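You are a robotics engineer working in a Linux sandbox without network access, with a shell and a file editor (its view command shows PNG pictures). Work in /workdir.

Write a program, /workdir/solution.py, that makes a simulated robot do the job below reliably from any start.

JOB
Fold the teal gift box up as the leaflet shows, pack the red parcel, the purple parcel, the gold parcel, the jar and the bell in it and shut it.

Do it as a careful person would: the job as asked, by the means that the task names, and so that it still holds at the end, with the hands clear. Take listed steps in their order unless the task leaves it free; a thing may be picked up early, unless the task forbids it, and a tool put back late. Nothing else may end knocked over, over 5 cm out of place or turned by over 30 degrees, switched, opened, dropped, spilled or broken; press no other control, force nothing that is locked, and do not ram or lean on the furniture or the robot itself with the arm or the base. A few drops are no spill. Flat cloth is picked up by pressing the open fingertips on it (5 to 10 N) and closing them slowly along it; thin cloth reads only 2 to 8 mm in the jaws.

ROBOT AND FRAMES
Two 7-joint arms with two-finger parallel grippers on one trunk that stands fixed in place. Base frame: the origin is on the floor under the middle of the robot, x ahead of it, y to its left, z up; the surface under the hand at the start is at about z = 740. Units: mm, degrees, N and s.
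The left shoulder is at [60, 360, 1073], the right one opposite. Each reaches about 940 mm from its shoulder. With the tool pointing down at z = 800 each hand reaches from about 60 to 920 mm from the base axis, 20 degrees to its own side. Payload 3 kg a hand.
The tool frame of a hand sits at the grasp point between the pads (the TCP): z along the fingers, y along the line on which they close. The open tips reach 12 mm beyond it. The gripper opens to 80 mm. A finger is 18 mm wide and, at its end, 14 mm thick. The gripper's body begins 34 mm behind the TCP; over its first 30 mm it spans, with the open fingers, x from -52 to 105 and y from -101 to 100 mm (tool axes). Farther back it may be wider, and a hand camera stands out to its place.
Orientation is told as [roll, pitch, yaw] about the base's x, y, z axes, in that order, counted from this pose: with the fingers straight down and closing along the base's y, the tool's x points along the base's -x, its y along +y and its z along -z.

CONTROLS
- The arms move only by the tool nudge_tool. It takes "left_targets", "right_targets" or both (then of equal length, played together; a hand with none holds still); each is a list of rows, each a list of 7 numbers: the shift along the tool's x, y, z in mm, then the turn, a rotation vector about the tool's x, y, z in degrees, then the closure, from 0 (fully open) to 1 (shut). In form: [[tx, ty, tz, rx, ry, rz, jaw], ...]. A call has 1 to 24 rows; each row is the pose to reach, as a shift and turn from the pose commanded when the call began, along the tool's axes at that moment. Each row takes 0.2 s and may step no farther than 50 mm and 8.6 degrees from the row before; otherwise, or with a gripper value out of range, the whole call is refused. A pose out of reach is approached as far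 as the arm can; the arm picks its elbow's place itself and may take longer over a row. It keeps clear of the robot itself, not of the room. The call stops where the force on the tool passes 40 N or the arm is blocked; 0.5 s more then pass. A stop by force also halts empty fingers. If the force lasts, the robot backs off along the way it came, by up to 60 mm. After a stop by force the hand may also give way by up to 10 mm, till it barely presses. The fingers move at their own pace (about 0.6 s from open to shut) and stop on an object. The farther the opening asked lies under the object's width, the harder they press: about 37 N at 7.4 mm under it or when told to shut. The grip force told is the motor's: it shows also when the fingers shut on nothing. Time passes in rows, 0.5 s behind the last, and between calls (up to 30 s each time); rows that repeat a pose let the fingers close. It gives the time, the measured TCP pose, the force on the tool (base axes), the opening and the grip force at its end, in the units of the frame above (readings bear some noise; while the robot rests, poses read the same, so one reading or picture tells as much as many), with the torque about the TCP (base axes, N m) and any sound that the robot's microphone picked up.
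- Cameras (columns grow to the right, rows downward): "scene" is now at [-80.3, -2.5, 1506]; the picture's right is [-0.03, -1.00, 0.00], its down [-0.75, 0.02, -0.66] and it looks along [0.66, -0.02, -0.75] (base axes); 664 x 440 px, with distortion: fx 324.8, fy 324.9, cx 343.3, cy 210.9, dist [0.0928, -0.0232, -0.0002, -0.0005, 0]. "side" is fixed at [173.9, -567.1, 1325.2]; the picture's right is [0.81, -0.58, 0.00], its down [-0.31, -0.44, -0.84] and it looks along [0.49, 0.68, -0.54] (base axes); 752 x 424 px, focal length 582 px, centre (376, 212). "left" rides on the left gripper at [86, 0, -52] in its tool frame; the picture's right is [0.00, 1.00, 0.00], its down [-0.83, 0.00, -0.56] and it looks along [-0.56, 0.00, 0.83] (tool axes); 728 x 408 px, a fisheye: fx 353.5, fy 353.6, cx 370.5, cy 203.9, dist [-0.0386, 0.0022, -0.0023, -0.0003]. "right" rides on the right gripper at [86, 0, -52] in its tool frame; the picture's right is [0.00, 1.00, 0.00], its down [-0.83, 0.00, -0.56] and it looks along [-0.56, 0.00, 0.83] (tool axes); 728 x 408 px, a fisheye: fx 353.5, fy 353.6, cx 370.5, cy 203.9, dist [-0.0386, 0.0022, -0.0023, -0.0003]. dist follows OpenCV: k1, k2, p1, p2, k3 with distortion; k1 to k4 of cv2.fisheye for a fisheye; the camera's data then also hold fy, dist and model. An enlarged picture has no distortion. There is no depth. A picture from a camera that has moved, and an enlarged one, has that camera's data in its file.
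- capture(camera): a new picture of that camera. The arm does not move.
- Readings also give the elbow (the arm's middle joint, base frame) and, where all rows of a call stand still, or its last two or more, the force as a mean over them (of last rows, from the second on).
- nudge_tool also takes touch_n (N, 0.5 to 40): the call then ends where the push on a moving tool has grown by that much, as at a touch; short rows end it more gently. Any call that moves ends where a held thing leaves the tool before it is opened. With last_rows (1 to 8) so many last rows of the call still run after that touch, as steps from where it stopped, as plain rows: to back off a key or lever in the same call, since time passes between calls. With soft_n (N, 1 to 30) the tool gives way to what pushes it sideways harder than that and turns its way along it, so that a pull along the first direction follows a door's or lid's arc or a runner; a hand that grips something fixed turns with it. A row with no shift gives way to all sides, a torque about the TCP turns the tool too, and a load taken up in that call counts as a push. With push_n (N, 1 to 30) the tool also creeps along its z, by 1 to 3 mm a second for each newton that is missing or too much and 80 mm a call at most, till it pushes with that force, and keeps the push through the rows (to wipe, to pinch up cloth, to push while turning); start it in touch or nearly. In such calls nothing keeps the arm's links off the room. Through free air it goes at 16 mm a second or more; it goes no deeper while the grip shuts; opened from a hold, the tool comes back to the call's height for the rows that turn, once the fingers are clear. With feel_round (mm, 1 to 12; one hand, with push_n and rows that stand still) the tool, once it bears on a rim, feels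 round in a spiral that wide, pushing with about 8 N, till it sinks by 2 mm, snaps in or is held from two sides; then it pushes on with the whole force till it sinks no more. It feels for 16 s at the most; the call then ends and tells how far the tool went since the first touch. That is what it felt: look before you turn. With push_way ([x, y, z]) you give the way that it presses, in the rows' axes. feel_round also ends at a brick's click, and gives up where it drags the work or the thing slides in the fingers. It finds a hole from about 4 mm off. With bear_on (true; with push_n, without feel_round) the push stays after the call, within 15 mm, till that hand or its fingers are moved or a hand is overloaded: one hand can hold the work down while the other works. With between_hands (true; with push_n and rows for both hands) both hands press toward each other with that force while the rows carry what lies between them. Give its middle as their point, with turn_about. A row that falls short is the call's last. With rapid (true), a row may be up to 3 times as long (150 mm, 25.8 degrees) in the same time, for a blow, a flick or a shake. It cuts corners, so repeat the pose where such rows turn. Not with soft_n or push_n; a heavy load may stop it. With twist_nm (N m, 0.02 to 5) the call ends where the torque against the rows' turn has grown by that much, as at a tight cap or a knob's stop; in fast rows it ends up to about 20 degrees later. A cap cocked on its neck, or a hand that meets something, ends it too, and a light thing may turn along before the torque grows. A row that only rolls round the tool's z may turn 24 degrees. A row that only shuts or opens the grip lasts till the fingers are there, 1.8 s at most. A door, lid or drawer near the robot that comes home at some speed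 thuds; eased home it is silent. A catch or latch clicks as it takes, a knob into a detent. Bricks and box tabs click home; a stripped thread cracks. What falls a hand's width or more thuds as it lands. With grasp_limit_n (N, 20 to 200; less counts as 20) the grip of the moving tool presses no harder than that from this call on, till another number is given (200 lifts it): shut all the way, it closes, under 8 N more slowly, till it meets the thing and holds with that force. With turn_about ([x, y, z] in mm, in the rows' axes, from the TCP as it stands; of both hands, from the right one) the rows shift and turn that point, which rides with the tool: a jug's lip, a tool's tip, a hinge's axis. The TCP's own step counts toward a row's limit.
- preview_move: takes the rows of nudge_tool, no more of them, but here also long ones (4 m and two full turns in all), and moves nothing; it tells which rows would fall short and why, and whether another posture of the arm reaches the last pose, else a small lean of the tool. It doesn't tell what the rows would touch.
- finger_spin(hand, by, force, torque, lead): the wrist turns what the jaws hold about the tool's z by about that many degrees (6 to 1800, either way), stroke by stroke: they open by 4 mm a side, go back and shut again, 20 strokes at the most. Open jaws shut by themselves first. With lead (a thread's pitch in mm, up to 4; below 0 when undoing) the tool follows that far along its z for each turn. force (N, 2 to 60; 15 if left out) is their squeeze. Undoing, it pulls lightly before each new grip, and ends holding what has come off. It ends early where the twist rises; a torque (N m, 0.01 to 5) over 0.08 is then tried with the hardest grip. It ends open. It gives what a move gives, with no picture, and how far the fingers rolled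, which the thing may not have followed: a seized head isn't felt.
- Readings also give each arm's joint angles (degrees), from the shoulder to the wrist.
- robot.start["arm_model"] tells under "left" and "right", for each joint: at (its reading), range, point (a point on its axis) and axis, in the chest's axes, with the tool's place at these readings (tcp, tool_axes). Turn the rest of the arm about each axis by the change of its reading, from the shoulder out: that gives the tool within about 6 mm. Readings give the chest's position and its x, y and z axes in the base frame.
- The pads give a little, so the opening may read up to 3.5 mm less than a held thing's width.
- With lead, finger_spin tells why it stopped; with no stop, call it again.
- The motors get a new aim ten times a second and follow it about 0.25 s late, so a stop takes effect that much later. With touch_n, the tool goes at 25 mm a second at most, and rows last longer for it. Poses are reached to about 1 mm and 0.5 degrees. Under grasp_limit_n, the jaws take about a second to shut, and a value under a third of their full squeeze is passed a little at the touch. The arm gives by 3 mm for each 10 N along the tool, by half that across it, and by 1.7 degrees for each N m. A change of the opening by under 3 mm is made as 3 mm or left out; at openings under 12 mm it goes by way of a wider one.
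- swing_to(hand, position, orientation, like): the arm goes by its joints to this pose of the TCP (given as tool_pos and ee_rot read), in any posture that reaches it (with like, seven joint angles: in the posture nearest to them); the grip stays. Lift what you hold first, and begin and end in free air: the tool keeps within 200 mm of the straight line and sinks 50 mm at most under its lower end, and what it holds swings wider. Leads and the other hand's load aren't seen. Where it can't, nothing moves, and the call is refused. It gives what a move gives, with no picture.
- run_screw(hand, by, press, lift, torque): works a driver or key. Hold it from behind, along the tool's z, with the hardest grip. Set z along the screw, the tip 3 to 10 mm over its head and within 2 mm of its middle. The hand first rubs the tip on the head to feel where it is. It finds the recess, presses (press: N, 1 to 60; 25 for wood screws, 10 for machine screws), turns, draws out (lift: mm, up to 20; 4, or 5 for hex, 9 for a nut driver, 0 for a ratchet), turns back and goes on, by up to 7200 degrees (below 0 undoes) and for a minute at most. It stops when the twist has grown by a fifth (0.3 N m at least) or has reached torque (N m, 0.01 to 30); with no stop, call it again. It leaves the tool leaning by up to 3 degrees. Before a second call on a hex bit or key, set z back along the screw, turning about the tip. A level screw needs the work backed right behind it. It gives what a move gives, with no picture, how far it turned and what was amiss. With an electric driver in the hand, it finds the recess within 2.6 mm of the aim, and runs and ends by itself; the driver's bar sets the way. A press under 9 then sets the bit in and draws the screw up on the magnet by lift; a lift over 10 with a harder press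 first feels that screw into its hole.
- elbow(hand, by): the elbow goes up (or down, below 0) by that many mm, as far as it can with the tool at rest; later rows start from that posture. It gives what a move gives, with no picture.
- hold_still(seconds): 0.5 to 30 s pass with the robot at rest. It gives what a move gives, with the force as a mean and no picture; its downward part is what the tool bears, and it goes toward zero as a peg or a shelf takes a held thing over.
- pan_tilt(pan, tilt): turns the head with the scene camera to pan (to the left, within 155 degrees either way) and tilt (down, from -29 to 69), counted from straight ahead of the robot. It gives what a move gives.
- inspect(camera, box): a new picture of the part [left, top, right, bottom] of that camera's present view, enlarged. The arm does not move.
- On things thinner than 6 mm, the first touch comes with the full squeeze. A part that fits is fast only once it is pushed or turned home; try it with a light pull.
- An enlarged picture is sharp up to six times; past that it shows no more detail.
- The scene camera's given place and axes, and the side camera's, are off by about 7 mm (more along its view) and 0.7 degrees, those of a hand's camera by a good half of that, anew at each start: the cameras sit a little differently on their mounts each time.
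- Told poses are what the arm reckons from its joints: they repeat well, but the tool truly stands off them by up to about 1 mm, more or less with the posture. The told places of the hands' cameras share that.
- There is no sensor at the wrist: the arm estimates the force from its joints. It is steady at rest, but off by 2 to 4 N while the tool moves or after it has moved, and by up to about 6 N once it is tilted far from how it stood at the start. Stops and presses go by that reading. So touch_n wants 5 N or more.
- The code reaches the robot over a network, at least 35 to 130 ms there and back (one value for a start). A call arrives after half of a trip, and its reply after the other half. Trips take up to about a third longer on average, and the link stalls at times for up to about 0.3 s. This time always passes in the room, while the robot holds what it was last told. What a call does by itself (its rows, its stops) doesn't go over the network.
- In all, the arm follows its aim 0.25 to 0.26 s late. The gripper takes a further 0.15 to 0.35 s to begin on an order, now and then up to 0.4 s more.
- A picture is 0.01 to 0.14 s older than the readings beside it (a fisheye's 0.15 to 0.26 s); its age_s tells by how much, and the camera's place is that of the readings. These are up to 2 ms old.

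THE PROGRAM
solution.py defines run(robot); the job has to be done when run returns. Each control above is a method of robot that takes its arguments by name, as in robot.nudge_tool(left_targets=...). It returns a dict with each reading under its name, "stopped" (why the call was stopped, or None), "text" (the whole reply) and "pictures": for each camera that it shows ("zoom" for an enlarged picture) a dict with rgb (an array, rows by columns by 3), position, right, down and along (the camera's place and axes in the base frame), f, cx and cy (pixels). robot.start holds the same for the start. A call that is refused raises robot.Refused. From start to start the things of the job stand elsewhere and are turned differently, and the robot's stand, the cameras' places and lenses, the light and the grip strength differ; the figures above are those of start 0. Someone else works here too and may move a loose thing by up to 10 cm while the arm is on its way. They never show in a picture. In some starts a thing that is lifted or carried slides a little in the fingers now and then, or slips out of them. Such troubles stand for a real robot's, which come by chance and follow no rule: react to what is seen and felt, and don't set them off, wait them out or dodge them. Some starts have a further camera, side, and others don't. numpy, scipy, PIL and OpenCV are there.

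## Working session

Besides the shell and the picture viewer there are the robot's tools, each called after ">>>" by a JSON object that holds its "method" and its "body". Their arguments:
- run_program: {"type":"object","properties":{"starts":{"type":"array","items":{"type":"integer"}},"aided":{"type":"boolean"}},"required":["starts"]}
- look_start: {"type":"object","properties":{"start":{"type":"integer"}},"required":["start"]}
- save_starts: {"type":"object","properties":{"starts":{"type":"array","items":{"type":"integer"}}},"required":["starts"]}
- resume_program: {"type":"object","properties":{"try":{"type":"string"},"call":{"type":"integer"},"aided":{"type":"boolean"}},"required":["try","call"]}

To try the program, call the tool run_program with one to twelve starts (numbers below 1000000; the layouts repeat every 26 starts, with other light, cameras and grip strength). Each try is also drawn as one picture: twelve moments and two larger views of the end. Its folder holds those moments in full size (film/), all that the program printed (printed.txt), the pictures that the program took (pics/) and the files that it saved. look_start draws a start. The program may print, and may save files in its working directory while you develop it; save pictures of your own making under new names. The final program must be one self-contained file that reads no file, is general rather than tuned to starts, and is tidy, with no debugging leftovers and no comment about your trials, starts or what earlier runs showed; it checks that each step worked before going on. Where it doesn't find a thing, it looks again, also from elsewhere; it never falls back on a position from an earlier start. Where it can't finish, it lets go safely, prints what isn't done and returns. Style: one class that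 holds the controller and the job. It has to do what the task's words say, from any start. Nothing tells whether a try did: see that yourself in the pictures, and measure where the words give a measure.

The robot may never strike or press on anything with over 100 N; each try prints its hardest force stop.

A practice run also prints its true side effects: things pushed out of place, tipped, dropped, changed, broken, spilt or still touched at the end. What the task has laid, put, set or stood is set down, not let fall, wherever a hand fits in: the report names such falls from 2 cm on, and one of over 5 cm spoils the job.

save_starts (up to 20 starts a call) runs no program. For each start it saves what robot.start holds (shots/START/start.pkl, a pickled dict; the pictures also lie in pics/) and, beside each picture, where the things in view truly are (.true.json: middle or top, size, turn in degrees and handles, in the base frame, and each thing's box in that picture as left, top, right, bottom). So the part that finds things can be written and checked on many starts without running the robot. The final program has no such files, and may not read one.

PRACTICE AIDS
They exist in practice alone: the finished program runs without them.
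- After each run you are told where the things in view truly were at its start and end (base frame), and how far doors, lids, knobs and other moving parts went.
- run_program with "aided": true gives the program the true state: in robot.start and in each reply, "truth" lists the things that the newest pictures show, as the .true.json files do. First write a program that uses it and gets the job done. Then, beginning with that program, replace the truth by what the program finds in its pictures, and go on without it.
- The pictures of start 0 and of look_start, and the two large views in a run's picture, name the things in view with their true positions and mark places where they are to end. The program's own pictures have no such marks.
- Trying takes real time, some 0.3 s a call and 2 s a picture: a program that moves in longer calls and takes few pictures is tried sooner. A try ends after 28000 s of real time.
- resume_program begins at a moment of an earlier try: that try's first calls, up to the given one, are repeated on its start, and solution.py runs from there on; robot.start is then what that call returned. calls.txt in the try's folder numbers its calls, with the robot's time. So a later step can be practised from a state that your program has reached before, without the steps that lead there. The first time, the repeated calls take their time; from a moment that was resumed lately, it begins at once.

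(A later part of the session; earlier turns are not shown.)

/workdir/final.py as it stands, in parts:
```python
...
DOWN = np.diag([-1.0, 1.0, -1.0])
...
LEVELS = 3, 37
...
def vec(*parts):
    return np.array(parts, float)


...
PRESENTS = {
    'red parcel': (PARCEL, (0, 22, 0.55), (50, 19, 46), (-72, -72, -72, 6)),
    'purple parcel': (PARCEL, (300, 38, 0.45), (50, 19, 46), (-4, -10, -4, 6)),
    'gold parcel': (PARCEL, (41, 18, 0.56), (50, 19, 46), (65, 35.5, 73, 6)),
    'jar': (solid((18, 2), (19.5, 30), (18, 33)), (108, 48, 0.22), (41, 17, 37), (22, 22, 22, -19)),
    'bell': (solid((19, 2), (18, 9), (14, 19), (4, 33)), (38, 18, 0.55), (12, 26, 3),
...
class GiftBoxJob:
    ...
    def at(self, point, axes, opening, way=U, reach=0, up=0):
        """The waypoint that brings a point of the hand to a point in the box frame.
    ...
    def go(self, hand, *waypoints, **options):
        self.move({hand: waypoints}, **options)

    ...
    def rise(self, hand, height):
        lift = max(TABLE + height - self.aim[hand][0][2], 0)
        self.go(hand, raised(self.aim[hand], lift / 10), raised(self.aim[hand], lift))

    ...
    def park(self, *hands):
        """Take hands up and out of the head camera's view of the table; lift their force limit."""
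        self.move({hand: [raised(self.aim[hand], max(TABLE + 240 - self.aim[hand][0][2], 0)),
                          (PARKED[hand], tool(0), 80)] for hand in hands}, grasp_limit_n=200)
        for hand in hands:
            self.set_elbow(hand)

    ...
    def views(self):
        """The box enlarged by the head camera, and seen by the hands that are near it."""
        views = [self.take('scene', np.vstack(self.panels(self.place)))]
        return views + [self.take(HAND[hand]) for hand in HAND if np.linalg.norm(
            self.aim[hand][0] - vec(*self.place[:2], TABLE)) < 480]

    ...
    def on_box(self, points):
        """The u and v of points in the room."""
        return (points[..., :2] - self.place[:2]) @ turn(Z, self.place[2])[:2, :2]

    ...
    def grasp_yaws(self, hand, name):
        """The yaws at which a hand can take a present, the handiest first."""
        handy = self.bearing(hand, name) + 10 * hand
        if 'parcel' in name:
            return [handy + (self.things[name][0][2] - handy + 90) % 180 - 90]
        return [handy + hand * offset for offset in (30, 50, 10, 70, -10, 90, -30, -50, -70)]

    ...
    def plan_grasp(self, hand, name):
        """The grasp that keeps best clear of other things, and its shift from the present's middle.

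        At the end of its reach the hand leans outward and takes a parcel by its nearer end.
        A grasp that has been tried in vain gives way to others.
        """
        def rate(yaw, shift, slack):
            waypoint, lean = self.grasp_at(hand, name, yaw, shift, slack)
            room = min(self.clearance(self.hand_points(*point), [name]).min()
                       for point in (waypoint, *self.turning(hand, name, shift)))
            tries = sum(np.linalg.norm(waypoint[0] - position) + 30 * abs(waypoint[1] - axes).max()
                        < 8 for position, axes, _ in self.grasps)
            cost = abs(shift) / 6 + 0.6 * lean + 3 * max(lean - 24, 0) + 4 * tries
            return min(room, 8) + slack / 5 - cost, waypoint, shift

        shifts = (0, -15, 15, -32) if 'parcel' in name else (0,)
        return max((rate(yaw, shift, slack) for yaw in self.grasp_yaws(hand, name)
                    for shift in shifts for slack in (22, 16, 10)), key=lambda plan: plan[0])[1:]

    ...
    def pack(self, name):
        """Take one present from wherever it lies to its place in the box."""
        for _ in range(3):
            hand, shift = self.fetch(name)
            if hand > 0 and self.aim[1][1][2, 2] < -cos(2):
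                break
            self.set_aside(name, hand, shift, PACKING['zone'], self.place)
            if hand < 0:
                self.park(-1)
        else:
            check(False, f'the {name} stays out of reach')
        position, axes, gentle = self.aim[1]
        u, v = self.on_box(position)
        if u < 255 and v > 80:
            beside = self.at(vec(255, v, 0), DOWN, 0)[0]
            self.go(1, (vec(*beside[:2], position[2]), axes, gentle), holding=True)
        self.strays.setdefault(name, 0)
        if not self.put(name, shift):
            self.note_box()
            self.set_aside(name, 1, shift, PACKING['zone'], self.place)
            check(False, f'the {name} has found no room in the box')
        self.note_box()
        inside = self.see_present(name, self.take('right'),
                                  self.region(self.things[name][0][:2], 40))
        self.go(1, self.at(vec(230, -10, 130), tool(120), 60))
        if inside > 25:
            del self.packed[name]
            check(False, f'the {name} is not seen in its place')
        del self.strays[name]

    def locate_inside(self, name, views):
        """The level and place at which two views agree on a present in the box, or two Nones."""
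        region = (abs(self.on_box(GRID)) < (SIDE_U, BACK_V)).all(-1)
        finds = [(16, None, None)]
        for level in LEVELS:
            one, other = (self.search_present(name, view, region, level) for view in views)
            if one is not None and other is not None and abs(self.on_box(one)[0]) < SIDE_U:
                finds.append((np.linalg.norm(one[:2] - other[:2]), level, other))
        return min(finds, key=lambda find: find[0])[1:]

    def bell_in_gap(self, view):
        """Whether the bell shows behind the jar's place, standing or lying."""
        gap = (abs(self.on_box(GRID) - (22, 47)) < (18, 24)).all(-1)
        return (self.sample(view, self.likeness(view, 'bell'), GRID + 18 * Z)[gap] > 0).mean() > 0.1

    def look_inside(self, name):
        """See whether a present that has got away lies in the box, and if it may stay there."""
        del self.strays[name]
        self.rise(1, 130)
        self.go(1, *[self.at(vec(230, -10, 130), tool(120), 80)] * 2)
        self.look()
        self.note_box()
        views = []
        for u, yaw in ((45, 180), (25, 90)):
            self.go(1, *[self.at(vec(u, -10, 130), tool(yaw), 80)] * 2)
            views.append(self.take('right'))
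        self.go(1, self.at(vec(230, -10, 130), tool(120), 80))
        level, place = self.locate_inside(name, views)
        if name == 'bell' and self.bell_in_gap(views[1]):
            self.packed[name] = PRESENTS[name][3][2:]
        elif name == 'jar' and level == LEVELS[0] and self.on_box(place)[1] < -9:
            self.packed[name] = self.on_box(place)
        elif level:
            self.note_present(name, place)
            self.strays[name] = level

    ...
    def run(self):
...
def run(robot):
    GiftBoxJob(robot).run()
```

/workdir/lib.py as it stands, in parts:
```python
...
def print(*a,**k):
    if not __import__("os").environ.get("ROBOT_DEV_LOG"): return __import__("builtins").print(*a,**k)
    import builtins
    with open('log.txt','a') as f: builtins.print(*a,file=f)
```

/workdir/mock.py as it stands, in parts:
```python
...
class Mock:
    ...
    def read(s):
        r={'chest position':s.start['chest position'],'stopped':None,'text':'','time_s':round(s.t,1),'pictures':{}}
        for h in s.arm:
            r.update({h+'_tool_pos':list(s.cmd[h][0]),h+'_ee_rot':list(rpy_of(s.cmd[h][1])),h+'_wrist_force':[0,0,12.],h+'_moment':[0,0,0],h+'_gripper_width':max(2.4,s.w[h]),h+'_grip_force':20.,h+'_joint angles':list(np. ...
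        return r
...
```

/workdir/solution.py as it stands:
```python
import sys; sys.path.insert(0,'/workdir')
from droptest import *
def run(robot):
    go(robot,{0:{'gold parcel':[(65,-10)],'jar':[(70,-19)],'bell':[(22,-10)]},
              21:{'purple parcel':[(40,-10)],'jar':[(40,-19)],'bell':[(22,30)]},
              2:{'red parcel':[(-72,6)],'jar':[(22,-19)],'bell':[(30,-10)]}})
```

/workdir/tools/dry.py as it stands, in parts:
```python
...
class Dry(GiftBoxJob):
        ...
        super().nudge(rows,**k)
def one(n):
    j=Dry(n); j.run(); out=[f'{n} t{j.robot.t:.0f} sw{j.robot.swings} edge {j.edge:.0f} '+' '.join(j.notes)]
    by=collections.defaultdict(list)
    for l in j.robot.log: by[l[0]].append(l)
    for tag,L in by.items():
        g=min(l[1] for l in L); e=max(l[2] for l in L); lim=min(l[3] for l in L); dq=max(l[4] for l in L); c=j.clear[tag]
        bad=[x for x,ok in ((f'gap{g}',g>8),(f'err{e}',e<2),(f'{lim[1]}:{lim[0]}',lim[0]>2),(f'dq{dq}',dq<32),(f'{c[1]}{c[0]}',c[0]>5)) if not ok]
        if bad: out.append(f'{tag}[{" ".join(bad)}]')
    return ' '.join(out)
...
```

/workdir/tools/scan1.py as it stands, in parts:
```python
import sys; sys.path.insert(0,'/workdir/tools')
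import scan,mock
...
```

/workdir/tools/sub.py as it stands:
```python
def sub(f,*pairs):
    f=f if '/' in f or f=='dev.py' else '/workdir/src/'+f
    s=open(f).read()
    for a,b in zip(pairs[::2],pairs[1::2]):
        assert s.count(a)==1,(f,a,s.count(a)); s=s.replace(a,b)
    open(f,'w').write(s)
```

```bash
cd /workdir; for k in 0 21 2; do echo == $k; sed -n '/pack_presents/,$p' runs/123_start$k/log.txt | grep -v " look (\| stay (\| conf (\|^#" | cut -c1-150 | head -24; done; sed -n '/let go red/,$p' runs/123_start2/full.txt | cut -c1-130 | head -50
```

```text
== 0
  place (493 184 -90) margin 15 edge 413
   let go gold parcel at 65 -10
!! pack_presents: test drop
   inside gold parcel: strays {'gold parcel': 3} packed False at (64 -3) true (65 -9) z760.0 tilt 0
  #372 lower:600 STOP stopped in row 9 (right hand): the force on the tool changed by as much as was asked; the commanded pose now lies on the row's l
  #373 lower:600 STOP stopped in row 3 (right hand): the force on the tool changed by as much as was asked; the commanded pose now lies on the row's l
!! pack_presents: a finger has met something beside the gold parcel
   inside gold parcel: strays {'gold parcel': 3} packed False at (64 -3) true (65 -9) z760.0 tilt 0
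  #390 lower:600 STOP stopped in row 9 (right hand): the force on the tool changed by as much as was asked; the commanded pose now lies on the row's l
  #391 lower:600 STOP stopped in row 3 (right hand): the force on the tool changed by as much as was asked; the commanded pose now lies on the row's l
!! pack_presents: a finger has met something beside the gold parcel
   inside gold parcel: strays {'gold parcel': 3} packed False at (64 -4) true (65 -9) z760.0 tilt 0
  #408 lower:600 STOP stopped in row 8 (right hand): the force on the tool changed by as much as was asked; the commanded pose now lies on the row's l
  #409 lower:600 STOP stopped in row 4 (right hand): the force on the tool changed by as much as was asked; the commanded pose now lies on the row's l
!! pack_presents: a finger has met something beside the gold parcel
   inside gold parcel: strays {'gold parcel': 3} packed False at (64 -4) true (65 -9) z760.0 tilt 0
  #426 lower:600 STOP stopped in row 10 (right hand): the force on the tool changed by as much as was asked; the commanded pose now lies on the row's 
  #427 lower:600 STOP stopped in row 4 (right hand): the force on the tool changed by as much as was asked; the commanded pose now lies on the row's l
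!! pack_presents: a finger has met something beside the gold parcel
   inside gold parcel: strays {'gold parcel': 3} packed False at (65 -3) true (65 -9) z760.0 tilt 0
   let go jar at 70 -19
!! pack_presents: test drop
   inside jar: strays {'jar': 37} packed False at (68 -19) true (71 -16) z793.0 tilt 0
   let go bell at 22 -10
== 21
  place (547 192 -90) margin 14 edge 467
  #323 put:1561 STOP stopped in row 6 (right hand): the held thing left the tool; the commanded pose is now the measured one
!! pack_presents: stopped in row 6 (right hand): the held thing left the tool; the commanded pose is now the measured one
   inside red parcel: strays {} packed False at (275 3) true (203 -9) z757.0 tilt 0
   let go purple parcel at 40 -10
!! pack_presents: test drop
   inside purple parcel: strays {'purple parcel': 37} packed False at (37 -12) true (40 -11) z760.0 tilt 0
!! pack_presents: the purple parcel is not in the grip
   inside purple parcel: strays {'purple parcel': 3} packed False at (38 -7) true (40 -12) z760.0 tilt 0
   let go jar at 40 -19
!! pack_presents: test drop
   inside jar: strays {} packed True at (409 -19) true (16 -21) z763.0 tilt 89
   let go bell at 22 30
!! pack_presents: test drop
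   inside bell: strays {} packed True at (280 139) true (21 31) z760.0 tilt 0
  #513 shut? False BW38/39 LID2/0 FL/59
  #527 shut? False BW39/39 LID1/0 FL/59
  #574 shut? True BW88/88 LID93/93 FL/86
!! Done.
end #576 t840
== 2
   let go red parcel at -72 6
!! pack_presents: test drop
   inside red parcel: strays {'red parcel': 3} packed False at (-80 12) true (-72 3) z760.0 tilt 0
  #325 lower:600 STOP stopped in row 6 (left hand): the force on the tool changed by as much as was asked; the commanded pose now lies on the row's li
  #326 lower:600 STOP stopped in row 3 (left hand): the force on the tool changed by as much as was asked; the commanded pose now lies on the row's li
!! pack_presents: a finger has met something beside the red parcel
  #333 look_inside:1639 STOP  short by 25.0 mm and 8.0 degrees)
!! pack_presents: a pose is out of reach
  #334 back_off:663 STOP  short by 18.0 mm and 0.0 degrees)
  #335 back_off:663 STOP  short by 14.0 mm and 0.0 degrees)
  #336 park:650 STOP stopped in row 3 (right hand): the force on the tool passed its limit at 40 N (the readings are from after the stop) (hand on the
!! pack_presents: stopped in row 3 (right hand): the force on the tool passed its limit at 40 N (the readings are from after the stop) (hand on the ot
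  place (490 96 -90) margin 17 edge 360
  #366 lower:600 STOP stopped in row 5 (right hand): the force on the tool changed by as much as was asked; the commanded pose now lies on the row's l
  #367 lower:600 STOP stopped in row 4 (right hand): the force on the tool changed by as much as was asked; the commanded pose now lies on the row's l
!! pack_presents: a finger has met something beside the red parcel
  #377 lower:600 STOP stopped in row 5 (right hand): the force on the tool changed by as much as was asked; the commanded pose now lies on the row's l
  #378 lower:600 STOP stopped in row 4 (right hand): the force on the tool changed by as much as was asked; the commanded pose now lies on the row's l
!! pack_presents: a finger has met something beside the red parcel
  #389 lower:600 STOP stopped in row 5 (right hand): the force on the tool changed by as much as was asked; the commanded pose now lies on the row's l
  #390 lower:600 STOP stopped in row 4 (right hand): the force on the tool changed by as much as was asked; the commanded pose now lies on the row's l
!! pack_presents: a finger has met something beside the red parcel
  #400 lower:600 STOP stopped in row 5 (right hand): the force on the tool changed by as much as was asked; the commanded pose now lies on the row's l
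  #401 lower:600 STOP stopped in row 4 (right hand): the force on the tool changed by as much as was asked; the commanded pose now lies on the row's l
   let go red parcel at -72 6
!! pack_presents: test drop
#308 t510 back_off:663 R(-72 6 200) F(0 -1 -1) w66.1 g0 q(42 54 26 58 -22 72 64) LS92 WT82 LB89 LF90 LW52 IW97 FW89 LID0 BW40
#308 t510 pack_presents 
#309 t511 look_inside:1633 R(-72 6 201) F(0 -1 -1) w66.1 g0 q(42 54 26 58 -22 72 64) LS92 WT82 LB89 LF90 LW52 IW97 FW89 LID0 BW40
#310 t514 look_inside:1634 R(230 -10 142) F(-1 -1 -0) w80.1 g0 q(4 19 35 129 -18 37 22) RS92 RF90 RB89 RW52 WT82 IW97 FW89 BW40
  #311 look (485 214 -89) d(0 1 0) sh0.52 err(-1.7 -0.5 -0.3) 
#314 t517 look_inside:1639 R(45 -10 143) F(1 0 -0) w80.1 g0 q(18 42 40 97 -32 53 -20) WT82 IW97 FW89 RS92 RF90 RB89 BW40 LID0 LF90
#316 t520 look_inside:1639 R(25 -10 143) F(-1 -1 -1) w80.1 g0 q(32 40 24 93 -19 52 63) WT82 IW97 FW89 RF90 RS92 RB89 BW40 LF90 LID
#318 t522 look_inside:1641 R(230 -9 142) F(0 -1 0) w80.1 g0 q(6 19 33 129 -17 37 20) RS92 RF90 RB89 RW52 WT82 IW97 FW89 BW40
   inside red parcel: strays {'red parcel': 3} packed False at (-80 12) true (-72 3) z760.0 tilt 0
#319 t526 park:650 R(753 -12 311) F(-0 0 -1) w80.1 g0 q(-26 -14 2 137 1 57 -24) LW52 LS92
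#320 t528 hover_present:1388 L(-327 -1 310) F(1 -1 1) w79.6 g0 q(-24 -14 1 137 0 57 -24) LW52 LS92
#321 t530 hover_present:1392 L(-80 12 150) F(-0 -1 -0) w79.6 g0 q(-10 1 18 149 -1 30 12) LS92 LB89 LF90 WT82 LW52 IW97 FW89 BW40 L
  #322 see red parcel left off9 (490 287 180) err (2 1) -0
#323 t532 straddle:1468 L(-73 4 66) F(1 0 1) w71.6 g0 q(-7 15 14 149 -13 17 19) LS92 LB89 LF90 WT82 IW97 FW89 BW40 LW52 LID0
  #324 see red parcel left off5 (495 287 180) err (7 1) 0
#325 t534 lower:600 L(-73 6 58) F(0 0 1) w71.6 g0 q(-7 17 14 148 -17 16 22) LS92 LB89 LF90 WT82 IW97 FW89 BW40 LW52 LID0
  #325 lower:600 STOP stopped in row 6 (left hand): the force on the tool changed by as much as was asked; the commanded pose now 
#326 t535 lower:600 L(-74 6 58) F(-0 1 2) w71.6 g0 q(-8 17 15 148 -16 16 21) LS92 LB89 LF90 WT82 IW97 FW89 BW40 LW52 LID0
  #326 lower:600 STOP stopped in row 3 (left hand): the force on the tool changed by as much as was asked; the commanded pose now 
!! pack_presents: a finger has met something beside the red parcel
#327 t537 back_off:663 L(-73 5 178) F(2 1 1) w79.6 g0 q(-12 -4 22 149 2 35 8) LS92 WT82 LB89 LF90 LW52 IW97 FW89 BW40 LID0
#327 t537 pack_presents 
#328 t539 look_inside:1633 R(754 -12 311) F(-1 -1 0) w80.1 g0 q(-26 -14 2 137 1 57 -24) LS92 WT82 LB89 LF90 LW52 IW97 FW89 BW40 LI
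#329 t543 look_inside:1634 R(230 -10 142) F(0 -1 -1) w80.1 g0 q(9 18 30 129 -15 37 19) RS92 LS92 WT82 LB89 LF90 LW52 IW97 FW89 RF9
  #330 look (485 214 -89) d(-0 -0 -0) sh0.57 err(-2.0 -0.9 -0.4) 
#333 t545 look_inside:1639 R(73 -8 141) F(12 0 -0) w80.1 g0 q(17 38 37 103 -28 48 -15) RS92 WT82 RF90 RB89 IW97 FW89 LS92 LB89 LF9
  #333 look_inside:1639 STOP  short by 25.0 mm and 8.0 degrees)
!! pack_presents: a pose is out of reach
#334 t547 back_off:663 L(-77 5 177) F(-11 -1 -0) w79.6 g0 q(-12 -4 21 149 4 35 6) RS92 WT82 RF90 RB89 IW97 FW89 LS92 LB89 LF90
  #334 back_off:663 STOP  short by 18.0 mm and 0.0 degrees)
#335 t549 back_off:663 R(72 -9 245) F(10 -2 -7) w80.1 g0 q(14 29 42 100 -22 60 -19) LS92 LB89 WT82 LF90 LW52 IW97 FW89 BW40 LID0
  #335 back_off:663 STOP  short by 14.0 mm and 0.0 degrees)
#335 t549 pack_presents 
#336 t550 park:650 L(-79 5 203) F(-0 0 -1) w79.6 g0 q(-11 -8 20 148 8 40 4) R(71 -8 253) F(0 1 -2) w80.1 g0 q(14 28 42 100 -21 58 
  #336 park:650 STOP stopped in row 3 (right hand): the force on the tool passed its limit at 40 N (the readings are from after th
!! pack_presents: stopped in row 3 (right hand): the force on the tool passed its limit at 40 N (the readings are from after the s
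#337 t553 back_off:663 L(-81 5 322) F(1 -1 0) w79.6 g0 q(-10 -20 17 140 9 60 2) WT82 RS92 RF90 RW52 RB89 IW97 FW89 LID0 FL59
#338 t556 back_off:663 R(72 -8 373) F(-1 -1 -2) w80.1 g0 q(13 22 44 90 -15 73 -23) LW52 FL59 WT82 LS92 LID0 LB89 LF90 IW97 FW89
#338 t556 pack_presents 
#339 t560 park:650 L(-326 -2 311) F(1 -0 0) w79.6 g0 q(-22 -14 -1 138 -0 56 -23) R(755 -13 313) F(-0 -0 -1) w80.1 g0 q(-32 -14 8 1
  #340 look (486 214 -89) d(0 0 0) sh0.43 err(-1.8 -0.5 -0.3) 
  #343 see red parcel scene off12 (499 294 4) err (11 7) 4
  #343 see purple parcel scene off5 (808 -157 30) err (-0 3) -5
  #343 see gold parcel scene off1 (656 -164 174) err (0 1) -2
  #343 see jar scene off0 (471 -269 5) err (5 -0) -74
  #343 see bell scene off0 (438 -185 22) err (1 1) -82
  place (490 96 -90) margin 17 edge 360
#344 t566 station:742 R(62 -71 122) F(0 -1 -0) w29.9 g0 q(22 32 32 116 -22 33 -23) WT82 RF90 IW97 FW89 RS92 RB89 LF90 BW40 LS92
```

```bash
cd /workdir; python - <<'E'
import sys,re; sys.path.insert(0,'/workdir/tools')
from sub import sub
sub('j_pack.py',
"""        self.rise(1, 130)
        self.go(1, *[self.at(vec(230""","""        self.park(-1)
        self.rise(1, 130)
        self.go(1, *[self.at(vec(230""",
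"        for level in LEVELS:\n","        for level in LEVELS[:1 if 'parcel' in name else 2]:\n",
"""        if name == 'bell' and self.bell_in_gap(views[1]):
            self.packed[name] = PRESENTS[name][3][2:]
        elif name == 'jar' and level == LEVELS[0] and self.on_box(place)[1] < -9:
            self.packed[name] = self.on_box(place)
""","""        u, v = self.on_box(place)
        if name == 'bell' and self.bell_in_gap(views[1]):
            self.packed[name] = PRESENTS[name][3][2:]
        elif name == 'jar' and level == LEVELS[0] and v < -9:
            self.packed[name] = u, v
        elif name == 'red parcel' and u < -55 and v > 4:
            self.packed[name] = u + 10, v
""",
'''"""The level and place at which two views agree on a present in the box, or two Nones."""''',
'''"""The level and place at which two views agree on a present in the box; else level 0."""''',
"finds = [(16, None, None)]","finds = [(16, 0, self.place)]",
"""        return max((rate(yaw, shift, slack) for yaw in self.grasp_yaws(hand, name)
                    for shift in shifts for slack in (22, 16, 10)), key=lambda plan: plan[0])[1:]""",
"""        slacks = (8,) if self.strays.get(name) == LEVELS[0] else (22, 16, 10)
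        return max((rate(yaw, shift, slack) for yaw in self.grasp_yaws(hand, name)
                    for shift in shifts for slack in slacks), key=lambda plan: plan[0])[1:]""")
E
python tools/build.py; awk 'length>100' final.py; python -m pyflakes final.py 2>&1 | head
cat > /tmp/t2.py <<'E'
import sys; sys.path.insert(0,'/workdir'); sys.path.insert(0,'/workdir/tools')
sys.argv=['x']
src=open('/workdir/tools/dry.py').read(); exec(src[:src.index('def one(n)')])
class S(Dry):
    todo={'red parcel':(3,-75,8),'purple parcel':(3,40,-8),'gold parcel':(3,65,-6),'jar':(37,70,-19),'bell':(0,0,0)}
    def put(s,name,shift):
        if name in s.todo: raise RuntimeError('slip')
        return super().put(name,shift)
    def search_present(s,name,view,region,level):
        lv,u,v=s.todo[name]
        return vec(*s.at(vec(u,v,0),DOWN,0)[0][:2],s.place[2]+90) if level==lv else None
    def look_inside(s,name):
        s.bell_in_gap=lambda v:(Dry.bell_in_gap(s,v),True)[1]
        super().look_inside(name); s.todo.pop(name); print('  ',name,s.strays,list(s.packed))
s=S(2); s.run(); print(s.strays,s.packed,dict(s.clear))
E
timeout 200 python /tmp/t2.py 2>&1 | tail -16 | cut -c1-500; sed -n '/def locate_inside/,/def prepare/p' final.py
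```

```text
python3.13: No module named pyflakes
pack_presents: slip
   red parcel {} ['red parcel']
pack_presents: slip
   purple parcel {'purple parcel': 3} ['red parcel']
pack_presents: slip
   gold parcel {'gold parcel': 3} ['red parcel', 'purple parcel']
pack_presents: slip
   jar {'jar': 37} ['red parcel', 'purple parcel', 'gold parcel']
pack_presents: slip
   bell {} ['red parcel', 'purple parcel', 'gold parcel', 'jar', 'bell']
Done.
{} {'red parcel': (np.float64(-65.0), np.float64(8.000000000000016)), 'purple parcel': (-14.5, 6), 'gold parcel': (73, 6), 'jar': (22, -19), 'bell': (22, 30)} {'settle': (101, 'left'), 'hover_side': (53, 'red'), 'rock': (19, 'red'), 'prise': (6, 'red'), 'drag': (99, 'left'), 'fold_side': (87, 'red'), 'hold_down': (91, 'red'), 'push_side': (43, 'red'), 'fold_ear': (16, 'red'), 'fold_front': (100, 'left'), 'raise_front': (104, 'red'), 'roll_front': (105, 'red'), 'lock_front': (116, 'red'), 'fold_l
    def locate_inside(self, name, views):
        """The level and place at which two views agree on a present in the box; else level 0."""
        region = (abs(self.on_box(GRID)) < (SIDE_U, BACK_V)).all(-1)
        finds = [(16, 0, self.place)]
        for level in LEVELS[:1 if 'parcel' in name else 2]:
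            one, other = (self.search_present(name, view, region, level) for view in views)
            if one is not None and other is not None and abs(self.on_box(one)[0]) < SIDE_U:
                finds.append((np.linalg.norm(one[:2] - other[:2]), level, other))
        return min(finds, key=lambda find: find[0])[1:]

    def bell_in_gap(self, view):
        """Whether the bell shows behind the jar's place, standing or lying."""
        gap = (abs(self.on_box(GRID) - (22, 47)) < (18, 24)).all(-1)
        return (self.sample(view, self.likeness(view, 'bell'), GRID + 18 * Z)[gap] > 0).mean() > 0.1

    def look_inside(self, name):
        """See whether a present that has got away lies in the box, and if it may stay there."""
        del self.strays[name]
        self.park(-1)
        self.rise(1, 130)
        self.go(1, *[self.at(vec(230, -10, 130), tool(120), 80)] * 2)
        self.look()
        self.note_box()
        views = []
        for u, yaw in ((45, 180), (25, 90)):
            self.go(1, *[self.at(vec(u, -10, 130), tool(yaw), 80)] * 2)
            views.append(self.take('right'))
        self.go(1, self.at(vec(230, -10, 130), tool(120), 80))
        level, place = self.locate_inside(name, views)
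        u, v = self.on_box(place)
        if name == 'bell' and self.bell_in_gap(views[1]):
            self.packed[name] = PRESENTS[name][3][2:]
        elif name == 'jar' and level == LEVELS[0] and v < -9:
            self.packed[name] = u, v
        elif name == 'red parcel' and u < -55 and v > 4:
            self.packed[name] = u + 10, v
        elif level:
            self.note_present(name, place)
            self.strays[name] = level

    def pack_presents(self):
        for name in list(self.strays):
            self.look_inside(name)
        if not self.strays and len(self.packed) < len(PRESENTS):
            self.settle(PACKING)
        self.note_box()
        for name in PRESENTS:
            if name not in self.packed:
                self.pack(name)

    # ------------------------------------------------------------------ shutting

    def at_corner(self, side, slope, wing, out=0, lift=0):
        """A wing's free edge on the outer pad, with the other fingertip on the lid."""
        pitch = min(25, 170 - slope)
        wall = min(self.angle['back wall'] + (slope - 126) / 2, 90)
        hinge, along, normal = self.lid_frame(wall, slope)
        deep = WING_WIDTH * sin(wing) - 1.5 * cos(wing)
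        ledge = 9 * cos(pitch) + 9 * sin(pitch) - 3
        roll = np.degrees(np.arctan2(ledge, 80) + np.arcsin((deep + 1.5) / np.hypot(ledge, 80)))
        edge = WING_U + WING_WIDTH * cos(wing) + 1.5 * sin(wing) + out
        return self.at(hinge + 98 * along + side * edge * U + (deep - lift) * normal,
                       turn(along, -side * roll) @ turn(U, slope - 180 + pitch) @ tool(90),
                       80, side * U, 40, 9)

    def tip_lid(self):
        """Push the lid over with the left hand; the right is a stop in front of the tray."""
        def stop(out, height=30):
            return self.at(vec(-50, FRONT_V - 1.5 - out, height), turn(U, 22) @ tool(90),
                           80, V, 8.5)

        def push(slope):
            hinge, along, normal = self.lid_frame(min(slope - bend, 90), slope)
            lean = (70 - slope) / 3.5
            up = max(slope, 90 + lean)
            depth = np.interp(slope, (52, 95, 126), (6, 20, 14)) * vec(0, cos(up), sin(up))
            point = hinge + (FLAP_V - LID_V) * along - 1.5 * normal - depth - 75 * U
            return self.at(point, turn(U, lean) @ tool(90), 0, -V, 9)

        bend = np.clip(self.angle['lid'], 0, 46)
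        start = min(self.angle['back wall'] + bend, 126) - 7
        self.go(1, stop(25, 100), stop(15))
        self.go(-1, raised(push(start), 75), push(start))
        self.confirm()
        self.go(1, stop(1), step=8)
        self.angle.update({'back wall': 70, 'lid': 30})
        self.go(-1, *map(push, np.linspace(start, 138, int((138 - start) / 6) + 2)))
        self.wait(2)
        self.go(-1, push(132), push(126))
        self.go(1, stop(12), stop(35, 45), self.at(vec(230, -110, 100), tool(100), 80),
                *[self.at(vec(240, 40, 160), tool(90), 80)] * 2)
        away = raised(push(124), 20), raised(push(122), 60)
        self.angle.update({'back wall': min(126 - bend, 89), 'lid': max(bend, 37)})
        self.look({'lid': (20, 75)})
        check(self.angle['back wall'] + self.angle['lid'] > 118, 'the lid has not come over')
        self.go(1, *[self.at_corner(1, 126, 52, out, lift) for out, lift in CORNER_APPROACH])
        self.go(-1, *away, self.at(vec(-200, 70, 220), tool(60), 80))
        self.set_elbow(-1)
        self.go(-1, *[self.at_corner(-1, 126, 52, out, lift) for out, lift in CORNER_APPROACH])

    def enter_wings(self):
        """Press both wings in and lower the lid till they stand between the sides."""
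        def both(*poses):
            self.move({side: [self.at_corner(side, *pose) for pose in poses] for side in HAND})

        both((126, 52, 0), (126, 58, -1), (126, 66, -1.5), (126, 74, -2), (126, 82, -2),
             (127, 89, -3))
        self.shift_box(2.5)
        both(*[(slope, 89, -4.5) for slope in range(127, 149, 3)], (148, 89, 4), (148, 89, 13),
             (150, 89, 24), (154, 89, 24), (157, 89, 24))
        self.go(1, self.at_corner(1, 156, 89, 24, 10), *[self.at_corner(1, 156, 89, 50, 60)] * 2)
        self.angle.update({'back wall': 90, 'lid': 66, 'left wing': 87, 'right wing': 87})

    def tuck_flap(self):
        """Bend the flap in behind the front wall and press the lid home."""
        def stop(out, height=42):
            lean = np.interp(self.stretch(-1, 15, 85, self.place), (630, 680), (-37, -28))
            return self.at(vec(15, BACK_V + 1.5 + out, height), turn(U, lean) @ tool(-90),
                           80, -V, 8.5)

        def tuck(slope, flap, bite=0, lift=0, roll=11):
            hinge, along, _ = self.lid_frame(90, slope)
            point = hinge + (FLAP_V - LID_V) * along + vec(
                25, 26 * cos(flap) + 1.5 * sin(flap) + bite,
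                26 * sin(flap) - 1.5 * cos(flap) + lift)
            return self.at(point, turn(U, roll) @ tool(180, -6), 50, -V, 25)

        def home(roll, height):
            return self.at(vec(25, FRONT_V, height), turn(U, roll) @ tool(180, -6), 80, -V, 40)

        def aside(waypoint):
            return (waypoint[0] - 110 * turn(Z, self.place[2]) @ U, *waypoint[1:])

        def pressed(*poses):
            self.move({-1: [stop(-0.6 * pose[2]) for pose in poses],
                       1: [tuck(*pose) for pose in poses]})

        leave = self.at_corner(-1, 156, 89, 24, 10), self.at_corner(-1, 156, 89, 60, 60)
        self.look({'lid': (55, 75)})
        self.go(1, self.at(vec(150, -40, 180), tool(150), 50))
        self.set_elbow(1)
        self.go(1, *[
            tuck(157, 217, bite, lift, 6) for bite, lift in ((-8, 70), (-8, 25), (-7, 6), (-6, 0))])
        self.go(-1, *leave, self.at(vec(-190, 130, 140), tool(0, -10), 80))
        self.set_elbow(-1, SWIVEL)
        self.go(-1, aside(stop(15, 70)), stop(12, 50), stop(1))
        pressed((157, 217, 0, 0, 7), (157, 226, 1, 0, 8), (157, 235, 2, 0, 9), (157, 245, 3, 0, 10),
                (157.5, 255, 4), (158, 262, 5), (159, 268, 5))
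        pressed((162, 268, 5), (164, 268, 5), (166, 268, 4.5), (167.5, 268, 4))
        self.move({-1: [stop(-2)] * 3, 1: [(*tuck(167.5, 268, 4)[:2], 80)] * 3})
        self.go(-1, stop(8), aside(stop(12, 80)), self.at(vec(-220, 60, 150), tool(-10), 80))
        self.go(1, *[home(9 - 4 * step, 51 + step) for step in range(5)])
        self.wait(3)
        self.go(1, home(-7, 60), home(-5, 70), home(0, 110),
                self.at(vec(170, -110, 130), tool(140), 80))
        self.angle.update({'back wall': 88, 'lid': 92, 'flap': 88})

    def lid_is_shut(self):
        """Measure the lid, starting from each of the ways in which it may stand."""
        self.station({1: self.at(vec(150, -130, 140), tool(130), 80),
                      -1: self.at(vec(-190, 100, 280), tool(60), 80)})
        self.overview = self.take('scene')
        noted, guesses = self.place, self.around(90, range(-24, 25, 12))
        views, fits = self.views(), []
        for wall, lid, flap, wing in LID_STANCES:
            self.angle = stance = {**self.angle, 'back wall': wall, 'lid': lid, 'flap': flap,
                                   'left wing': wing, 'right wing': wing}
            for self.place in (noted, self.search_box(self.overview, guesses)):
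                self.angle = dict(stance)
                self.match_box(views, {'lid': (lid - 16, lid + 16),
                                       'back wall': (wall - 8, wall + 8)})
                fits.append((sum(self.support.values()), self.place, self.angle))
        _, self.place, self.angle = max(fits, key=lambda fit: fit[0])
        self.confirm()
        return self.angle['back wall'] + self.angle['lid'] > 174

    def shut(self):
        if not self.lid_is_shut() and self.angle['back wall'] < 70:
            self.settle(SHUTTING)
        if not self.lid_is_shut():
            self.tip_lid()
            self.enter_wings()
            self.tuck_flap()
            check(self.lid_is_shut(), 'the lid stands open')

    # ------------------------------------------------------------------ the job

    def prepare(self):
```

```bash
cd /workdir; cp final.py solution.py; cp final.py /tmp/final_124.py; cp -r src /tmp/src_124; python -c "import ast;ast.parse(open('solution.py').read())"; grep -n "open(\|pickle\|truth\|import " solution.py
```

```text
8:import re
10:import cv2
11:import numpy as np
12:from scipy.optimize import least_squares, minimize
13:from scipy.spatial.transform import Rotation
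```

>>> {"method": "run_program", "body": {"starts": [4162,4163,4165,4168,4169,4170,4174,4175,4176,4177,4178,4185]}}

```text
start 4162: the program ran to its end; ended at 745 s after 513 calls; force stops 1, the hardest at 40 N; side effects: none; picture: runs/124_start4162/film.png
truly, at the start (base frame, mm): teal gift box middle [532.0, 159.0, 741.0], turned 18.0 degrees; red parcel middle [470.0, -79.0, 757.0], turned -2.0 degrees; teal gift box inside top [531.0, 160.0, 743.0], turned 18.0 degrees; purple parcel middle [808.0, -160.0, 757.0], turned -145.0 degrees; gold parcel middle [656.0, -165.0, 757.0], turned 176.0 degrees; jar middle [466.0, -269.0, 756.0], turned 79.0 degrees; bell middle [437.0, -186.0, 757.0], turned 104.0 degrees; teal gift box back wall middle [502.0, 251.0, 741.0], turned to -0.0 degrees (shut 90.0, open 0.0); red saddle middle [548.0, -395.0, 760.0], turned -5.0 degrees; teal gift box front wall middle [562.0, 67.0, 741.0], turned to -0.0 degrees (shut 90.0, open 0.0); teal gift box left side middle [395.0, 114.0, 741.0], turned to 0.0 degrees (shut 90.0, open 0.0); teal gift box wall top middle [570.0, 42.0, 741.0], turned to -0.0 degrees (shut 90.0, open 0.0); teal gift box left back ear middle [365.0, 205.0, 741.0], turned to 0.0 degrees (shut 90.0, open 0.0); teal gift box left front ear middle [426.0, 20.0, 741.0], turned to -0.0 degrees (shut 90.0, open 0.0); teal gift box inner wall middle [578.0, 18.0, 741.0], turned to -0.0 degrees (shut 90.0, open 0.0); teal gift box right side middle [669.0, 204.0, 741.0], turned to 0.0 degrees (shut 90.0, open 0.0)
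truly, at the end (base frame, mm): teal gift box middle [486.0, 221.0, 741.0], turned -90.0 degrees; red parcel middle [489.0, 300.0, 760.0], turned 0.0 degrees; teal gift box inside top [487.0, 221.0, 743.0], turned -90.0 degrees; purple parcel middle [488.0, 250.0, 760.0], turned 180.0 degrees; gold parcel middle [489.0, 150.0, 760.0], turned 180.0 degrees; jar middle [464.0, 200.0, 759.0], turned 116.0 degrees; bell middle [516.0, 200.0, 760.0], turned 129.0 degrees; rattle middle [423.0, 615.0, 780.0], turned -90.0 degrees; red wheel with axle middle [468.0, -520.0, 768.0], turned -69.0 degrees; red wheel with axle middle [548.0, -520.0, 768.0], turned -69.0 degrees; wooden elephant middle [664.0, -502.0, 791.0], turned -86.0 degrees; red saddle middle [548.0, -395.0, 760.0], turned -5.0 degrees; yellow seat middle [453.0, -395.0, 751.0], turned 3.0 degrees; teal gift box left side middle [486.0, 342.0, 764.0], turned to 90.6 degrees (shut 90.0, open 0.0); teal gift box left lid wing middle [491.0, 338.0, 767.0], turned to 87.7 degrees (shut 90.0, open 0.0); silver parcel middle [423.0, 730.0, 757.0], turned -88.0 degrees
truly, parts that move: teal gift box back wall turns from 90 (shut) to 0 (open) degrees: -0 at the start, -1.4 to 90.5 on the way, 87.3 at the end; teal gift box front wall turns from 90 (shut) to 0 (open) degrees: -0 at the start, -0 to 91.1 on the way, 89.4 at the end; teal gift box left side turns from 90 (shut) to 0 (open) degrees: 0 at the start, 0 to 158.9 on the way, 90.6 at the end; teal gift box wall top turns from 90 (shut) to 0 (open) degrees: -0 at the start, -0 to 99.2 on the way, 81.8 at the end; teal gift box left back ear turns from 90 (shut) to 0 (open) degrees: 0 at the start, -72.8 to 161.5 on the way, 89.4 at the end; teal gift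 box left front ear turns from 90 (shut) to 0 (open) degrees: -0 at the start, -72.8 to 158.1 on the way, 89.6 at the end; teal gift box inner wall turns from 90 (shut) to 0 (open) degrees: -0 at the start, -0 to 104.3 on the way, 97.2 at the end; teal gift box right side turns from 90 (shut) to 0 (open) degrees: 0 at the start, 0 to 159.1 on the way, 91.1 at the end
prise: stopped in row 4 (right hand): the force on the tool passed its limit at 40 N (the readings are from after the stop); the commanded pose is now the measured one
rock: the side's edge has slipped off the finger
pack_presents: the purple parcel has been moved
Done.

start 4163: the program ran to its end; ended at 916 s after 610 calls; force stops 2, the hardest at 40 N; side effects: none; picture: runs/124_start4163/film.png
truly, at the start (base frame, mm): teal gift box middle [545.0, 219.0, 741.0], turned 3.0 degrees; red parcel middle [388.0, -72.0, 757.0], turned 160.0 degrees; teal gift box inside top [545.0, 221.0, 743.0], turned 3.0 degrees; purple parcel middle [519.0, -70.0, 757.0], turned -105.0 degrees; gold parcel middle [682.0, -68.0, 757.0], turned -172.0 degrees; jar middle [721.0, -166.0, 756.0], turned 101.0 degrees; bell middle [488.0, -191.0, 757.0], turned -37.0 degrees; red saddle middle [498.0, -345.0, 760.0], turned -5.0 degrees; teal gift box back wall middle [541.0, 315.0, 741.0], turned to -0.0 degrees (shut 90.0, open 0.0); teal gift box front wall middle [549.0, 122.0, 741.0], turned to -0.0 degrees (shut 90.0, open 0.0); teal gift box right side middle [689.0, 225.0, 741.0], turned to 0.0 degrees (shut 90.0, open 0.0); teal gift box wall top middle [551.0, 96.0, 741.0], turned to -0.0 degrees (shut 90.0, open 0.0); yellow seat middle [403.0, -345.0, 751.0], turned 3.0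 degrees; teal gift box right back ear middle [684.0, 321.0, 741.0], turned to 0.0 degrees (shut 90.0, open 0.0); teal gift box inner wall middle [552.0, 71.0, 741.0], turned to 0.0 degrees (shut 90.0, open 0.0); teal gift box left side middle [401.0, 212.0, 741.0], turned to 0.0 degrees (shut 90.0, open 0.0)
truly, at the end (base frame, mm): teal gift box middle [435.0, 246.0, 741.0], turned -92.0 degrees; red parcel middle [442.0, 324.0, 760.0], turned 178.0 degrees; teal gift box inside top [437.0, 246.0, 743.0], turned -92.0 degrees; purple parcel middle [440.0, 274.0, 760.0], turned 178.0 degrees; gold parcel middle [438.0, 174.0, 760.0], turned 179.0 degrees; jar middle [412.0, 223.0, 759.0], turned 133.0 degrees; bell middle [465.0, 224.0, 760.0], turned -10.0 degrees; red wheel with axle middle [498.0, -470.0, 768.0], turned -69.0 degrees; wooden elephant middle [614.0, -452.0, 791.0], turned -86.0 degrees; red wheel with axle middle [418.0, -470.0, 768.0], turned -69.0 degrees; rattle middle [373.0, 665.0, 780.0], turned -90.0 degrees; teal gift box left lid wing middle [443.0, 364.0, 768.0], turned to 87.8 degrees (shut 90.0, open 0.0); teal gift box left side middle [438.0, 367.0, 764.0], turned to 90.9 degrees (shut 90.0, open 0.0); red saddle middle [498.0, -345.0, 760.0], turned -5.0 degrees; teal gift box left back ear middle [508.0, 340.0, 763.0], turned to 89.4 degrees (shut 90.0, open 0.0); yellow seat middle [403.0, -345.0, 751.0], turned 3.0 degrees
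truly, parts that move: teal gift box back wall turns from 90 (shut) to 0 (open) degrees: -0 at the start, -1.3 to 90.5 on the way, 87.2 at the end; teal gift box front wall turns from 90 (shut) to 0 (open) degrees: -0 at the start, -0 to 91.1 on the way, 89.4 at the end; teal gift box right side turns from 90 (shut) to 0 (open) degrees: 0 at the start, 0 to 159.2 on the way, 90.8 at the end; teal gift box wall top turns from 90 (shut) to 0 (open) degrees: -0 at the start, -0 to 99.3 on the way, 81 at the end; teal gift box right back ear turns from 90 (shut) to 0 (open) degrees: 0 at the start, -73.6 to 160 on the way, 89.4 at the end; teal gift box inner wall turns from 90 (shut) to 0 (open) degrees: 0 at the start, 0 to 106.5 on the way, 98 at the end; teal gift box left side turns from 90 (shut) to 0 (open) degrees: 0 at the start, 0 to 159.5 on the way, 90.9 at the end; teal gift box lid flap turns from 90 (shut) to 0 (open) degrees: 0 at the start, -2.6 to 116.2 on the way, 86 at the end
fold_side: stopped in row 15 (left hand): the force on the tool passed its limit at 40 N (the readings are from after the stop); the commanded pose is now the measured one
fold_side: stopped in row 5 (left hand): the force on the tool passed its limit at 40 N (the readings are from after the stop); the commanded pose is now the measured one
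Done.

start 4165: the program ran to its end; ended at 745 s after 523 calls; force stops 1, the hardest at 40 N; side effects: none; picture: runs/124_start4165/film.png
truly, at the start (base frame, mm): teal gift box middle [567.0, 217.0, 741.0], turned 20.0 degrees; red parcel middle [529.0, -145.0, 757.0], turned 115.0 degrees; teal gift box inside top [567.0, 218.0, 743.0], turned 20.0 degrees; purple parcel middle [636.0, -83.0, 757.0], turned -103.0 degrees; gold parcel middle [775.0, -158.0, 757.0], turned -3.0 degrees; jar middle [431.0, -193.0, 756.0], turned 93.0 degrees; bell middle [480.0, -26.0, 757.0], turned -41.0 degrees; red saddle middle [598.0, -345.0, 760.0], turned -5.0 degrees; yellow seat middle [503.0, -345.0, 751.0], turned 3.0 degrees; teal gift box back wall middle [534.0, 308.0, 741.0], turned to -0.0 degrees (shut 90.0, open 0.0); red wheel with axle middle [518.0, -470.0, 768.0], turned -69.0 degrees; teal gift box left back ear middle [399.0, 258.0, 741.0], turned to 0.0 degrees (shut 90.0, open 0.0); red wheel with axle middle [598.0, -470.0, 768.0], turned -69.0 degrees; teal gift box lid middle [503.0, 394.0, 741.0], turned to -0.0 degrees (shut 90.0, open 0.0); teal gift box left side middle [431.0, 168.0, 741.0], turned to 0.0 degrees (shut 90.0, open 0.0); teal gift box left lid wing middle [376.0, 351.0, 741.0], turned to 0.0 degrees (shut 90.0, open 0.0)
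truly, at the end (base frame, mm): teal gift box middle [485.0, 280.0, 741.0], turned -91.0 degrees; teal gift box inside top [486.0, 280.0, 743.0], turned -91.0 degrees; purple parcel middle [490.0, 309.0, 760.0], turned 179.0 degrees; gold parcel middle [489.0, 209.0, 760.0], turned -1.0 degrees; jar middle [464.0, 260.0, 759.0], turned 118.0 degrees; bell middle [517.0, 258.0, 760.0], turned -29.0 degrees; rattle middle [473.0, 665.0, 780.0], turned -90.0 degrees; red wheel with axle middle [518.0, -470.0, 768.0], turned -69.0 degrees; teal gift box left lid wing middle [491.0, 397.0, 767.0], turned to 87.8 degrees (shut 90.0, open 0.0); teal gift box left side middle [487.0, 401.0, 764.0], turned to 91.2 degrees (shut 90.0, open 0.0); red wheel with axle middle [598.0, -470.0, 768.0], turned -69.0 degrees; teal gift box left front ear middle [415.0, 373.0, 763.0], turned to 89.6 degrees (shut 90.0, open 0.0); teal gift box left back ear middle [557.0, 374.0, 763.0], turned to 89.4 degrees (shut 90.0, open 0.0); yellow seat middle [503.0, -345.0, 751.0], turned 3.0 degrees; wooden elephant middle [714.0, -452.0, 791.0], turned -86.0 degrees; red saddle middle [598.0, -345.0, 760.0], turned -5.0 degrees
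truly, parts that move: teal gift box back wall turns from 90 (shut) to 0 (open) degrees: -0 at the start, -1.4 to 90.5 on the way, 87.3 at the end; teal gift box left back ear turns from 90 (shut) to 0 (open) degrees: 0 at the start, -74.5 to 160.1 on the way, 89.4 at the end; teal gift box lid turns from 90 (shut) to 0 (open) degrees: -0 at the start, -0.1 to 94.8 on the way, 94.8 at the end; teal gift box left side turns from 90 (shut) to 0 (open) degrees: 0 at the start, 0 to 159.4 on the way, 91.2 at the end; teal gift box left lid wing turns from 90 (shut) to 0 (open) degrees: 0 at the start, -0.3 to 95.8 on the way, 87.8 at the end; teal gift box lid flap turns from 90 (shut) to 0 (open) degrees: 0 at the start, -2.4 to 115.7 on the way, 84.9 at the end; teal gift box right lid wing turns from 90 (shut) to 0 (open) degrees: 0 at the start, -0.2 to 95.3 on the way, 87.8 at the end; teal gift box right side turns from 90 (shut) to 0 (open) degrees: 0 at the start, 0 to 159.1 on the way, 91 at the end
prise: stopped in row 3 (right hand): the force on the tool passed its limit at 40 N (the readings are from after the stop); the commanded pose is now the measured one
Done.

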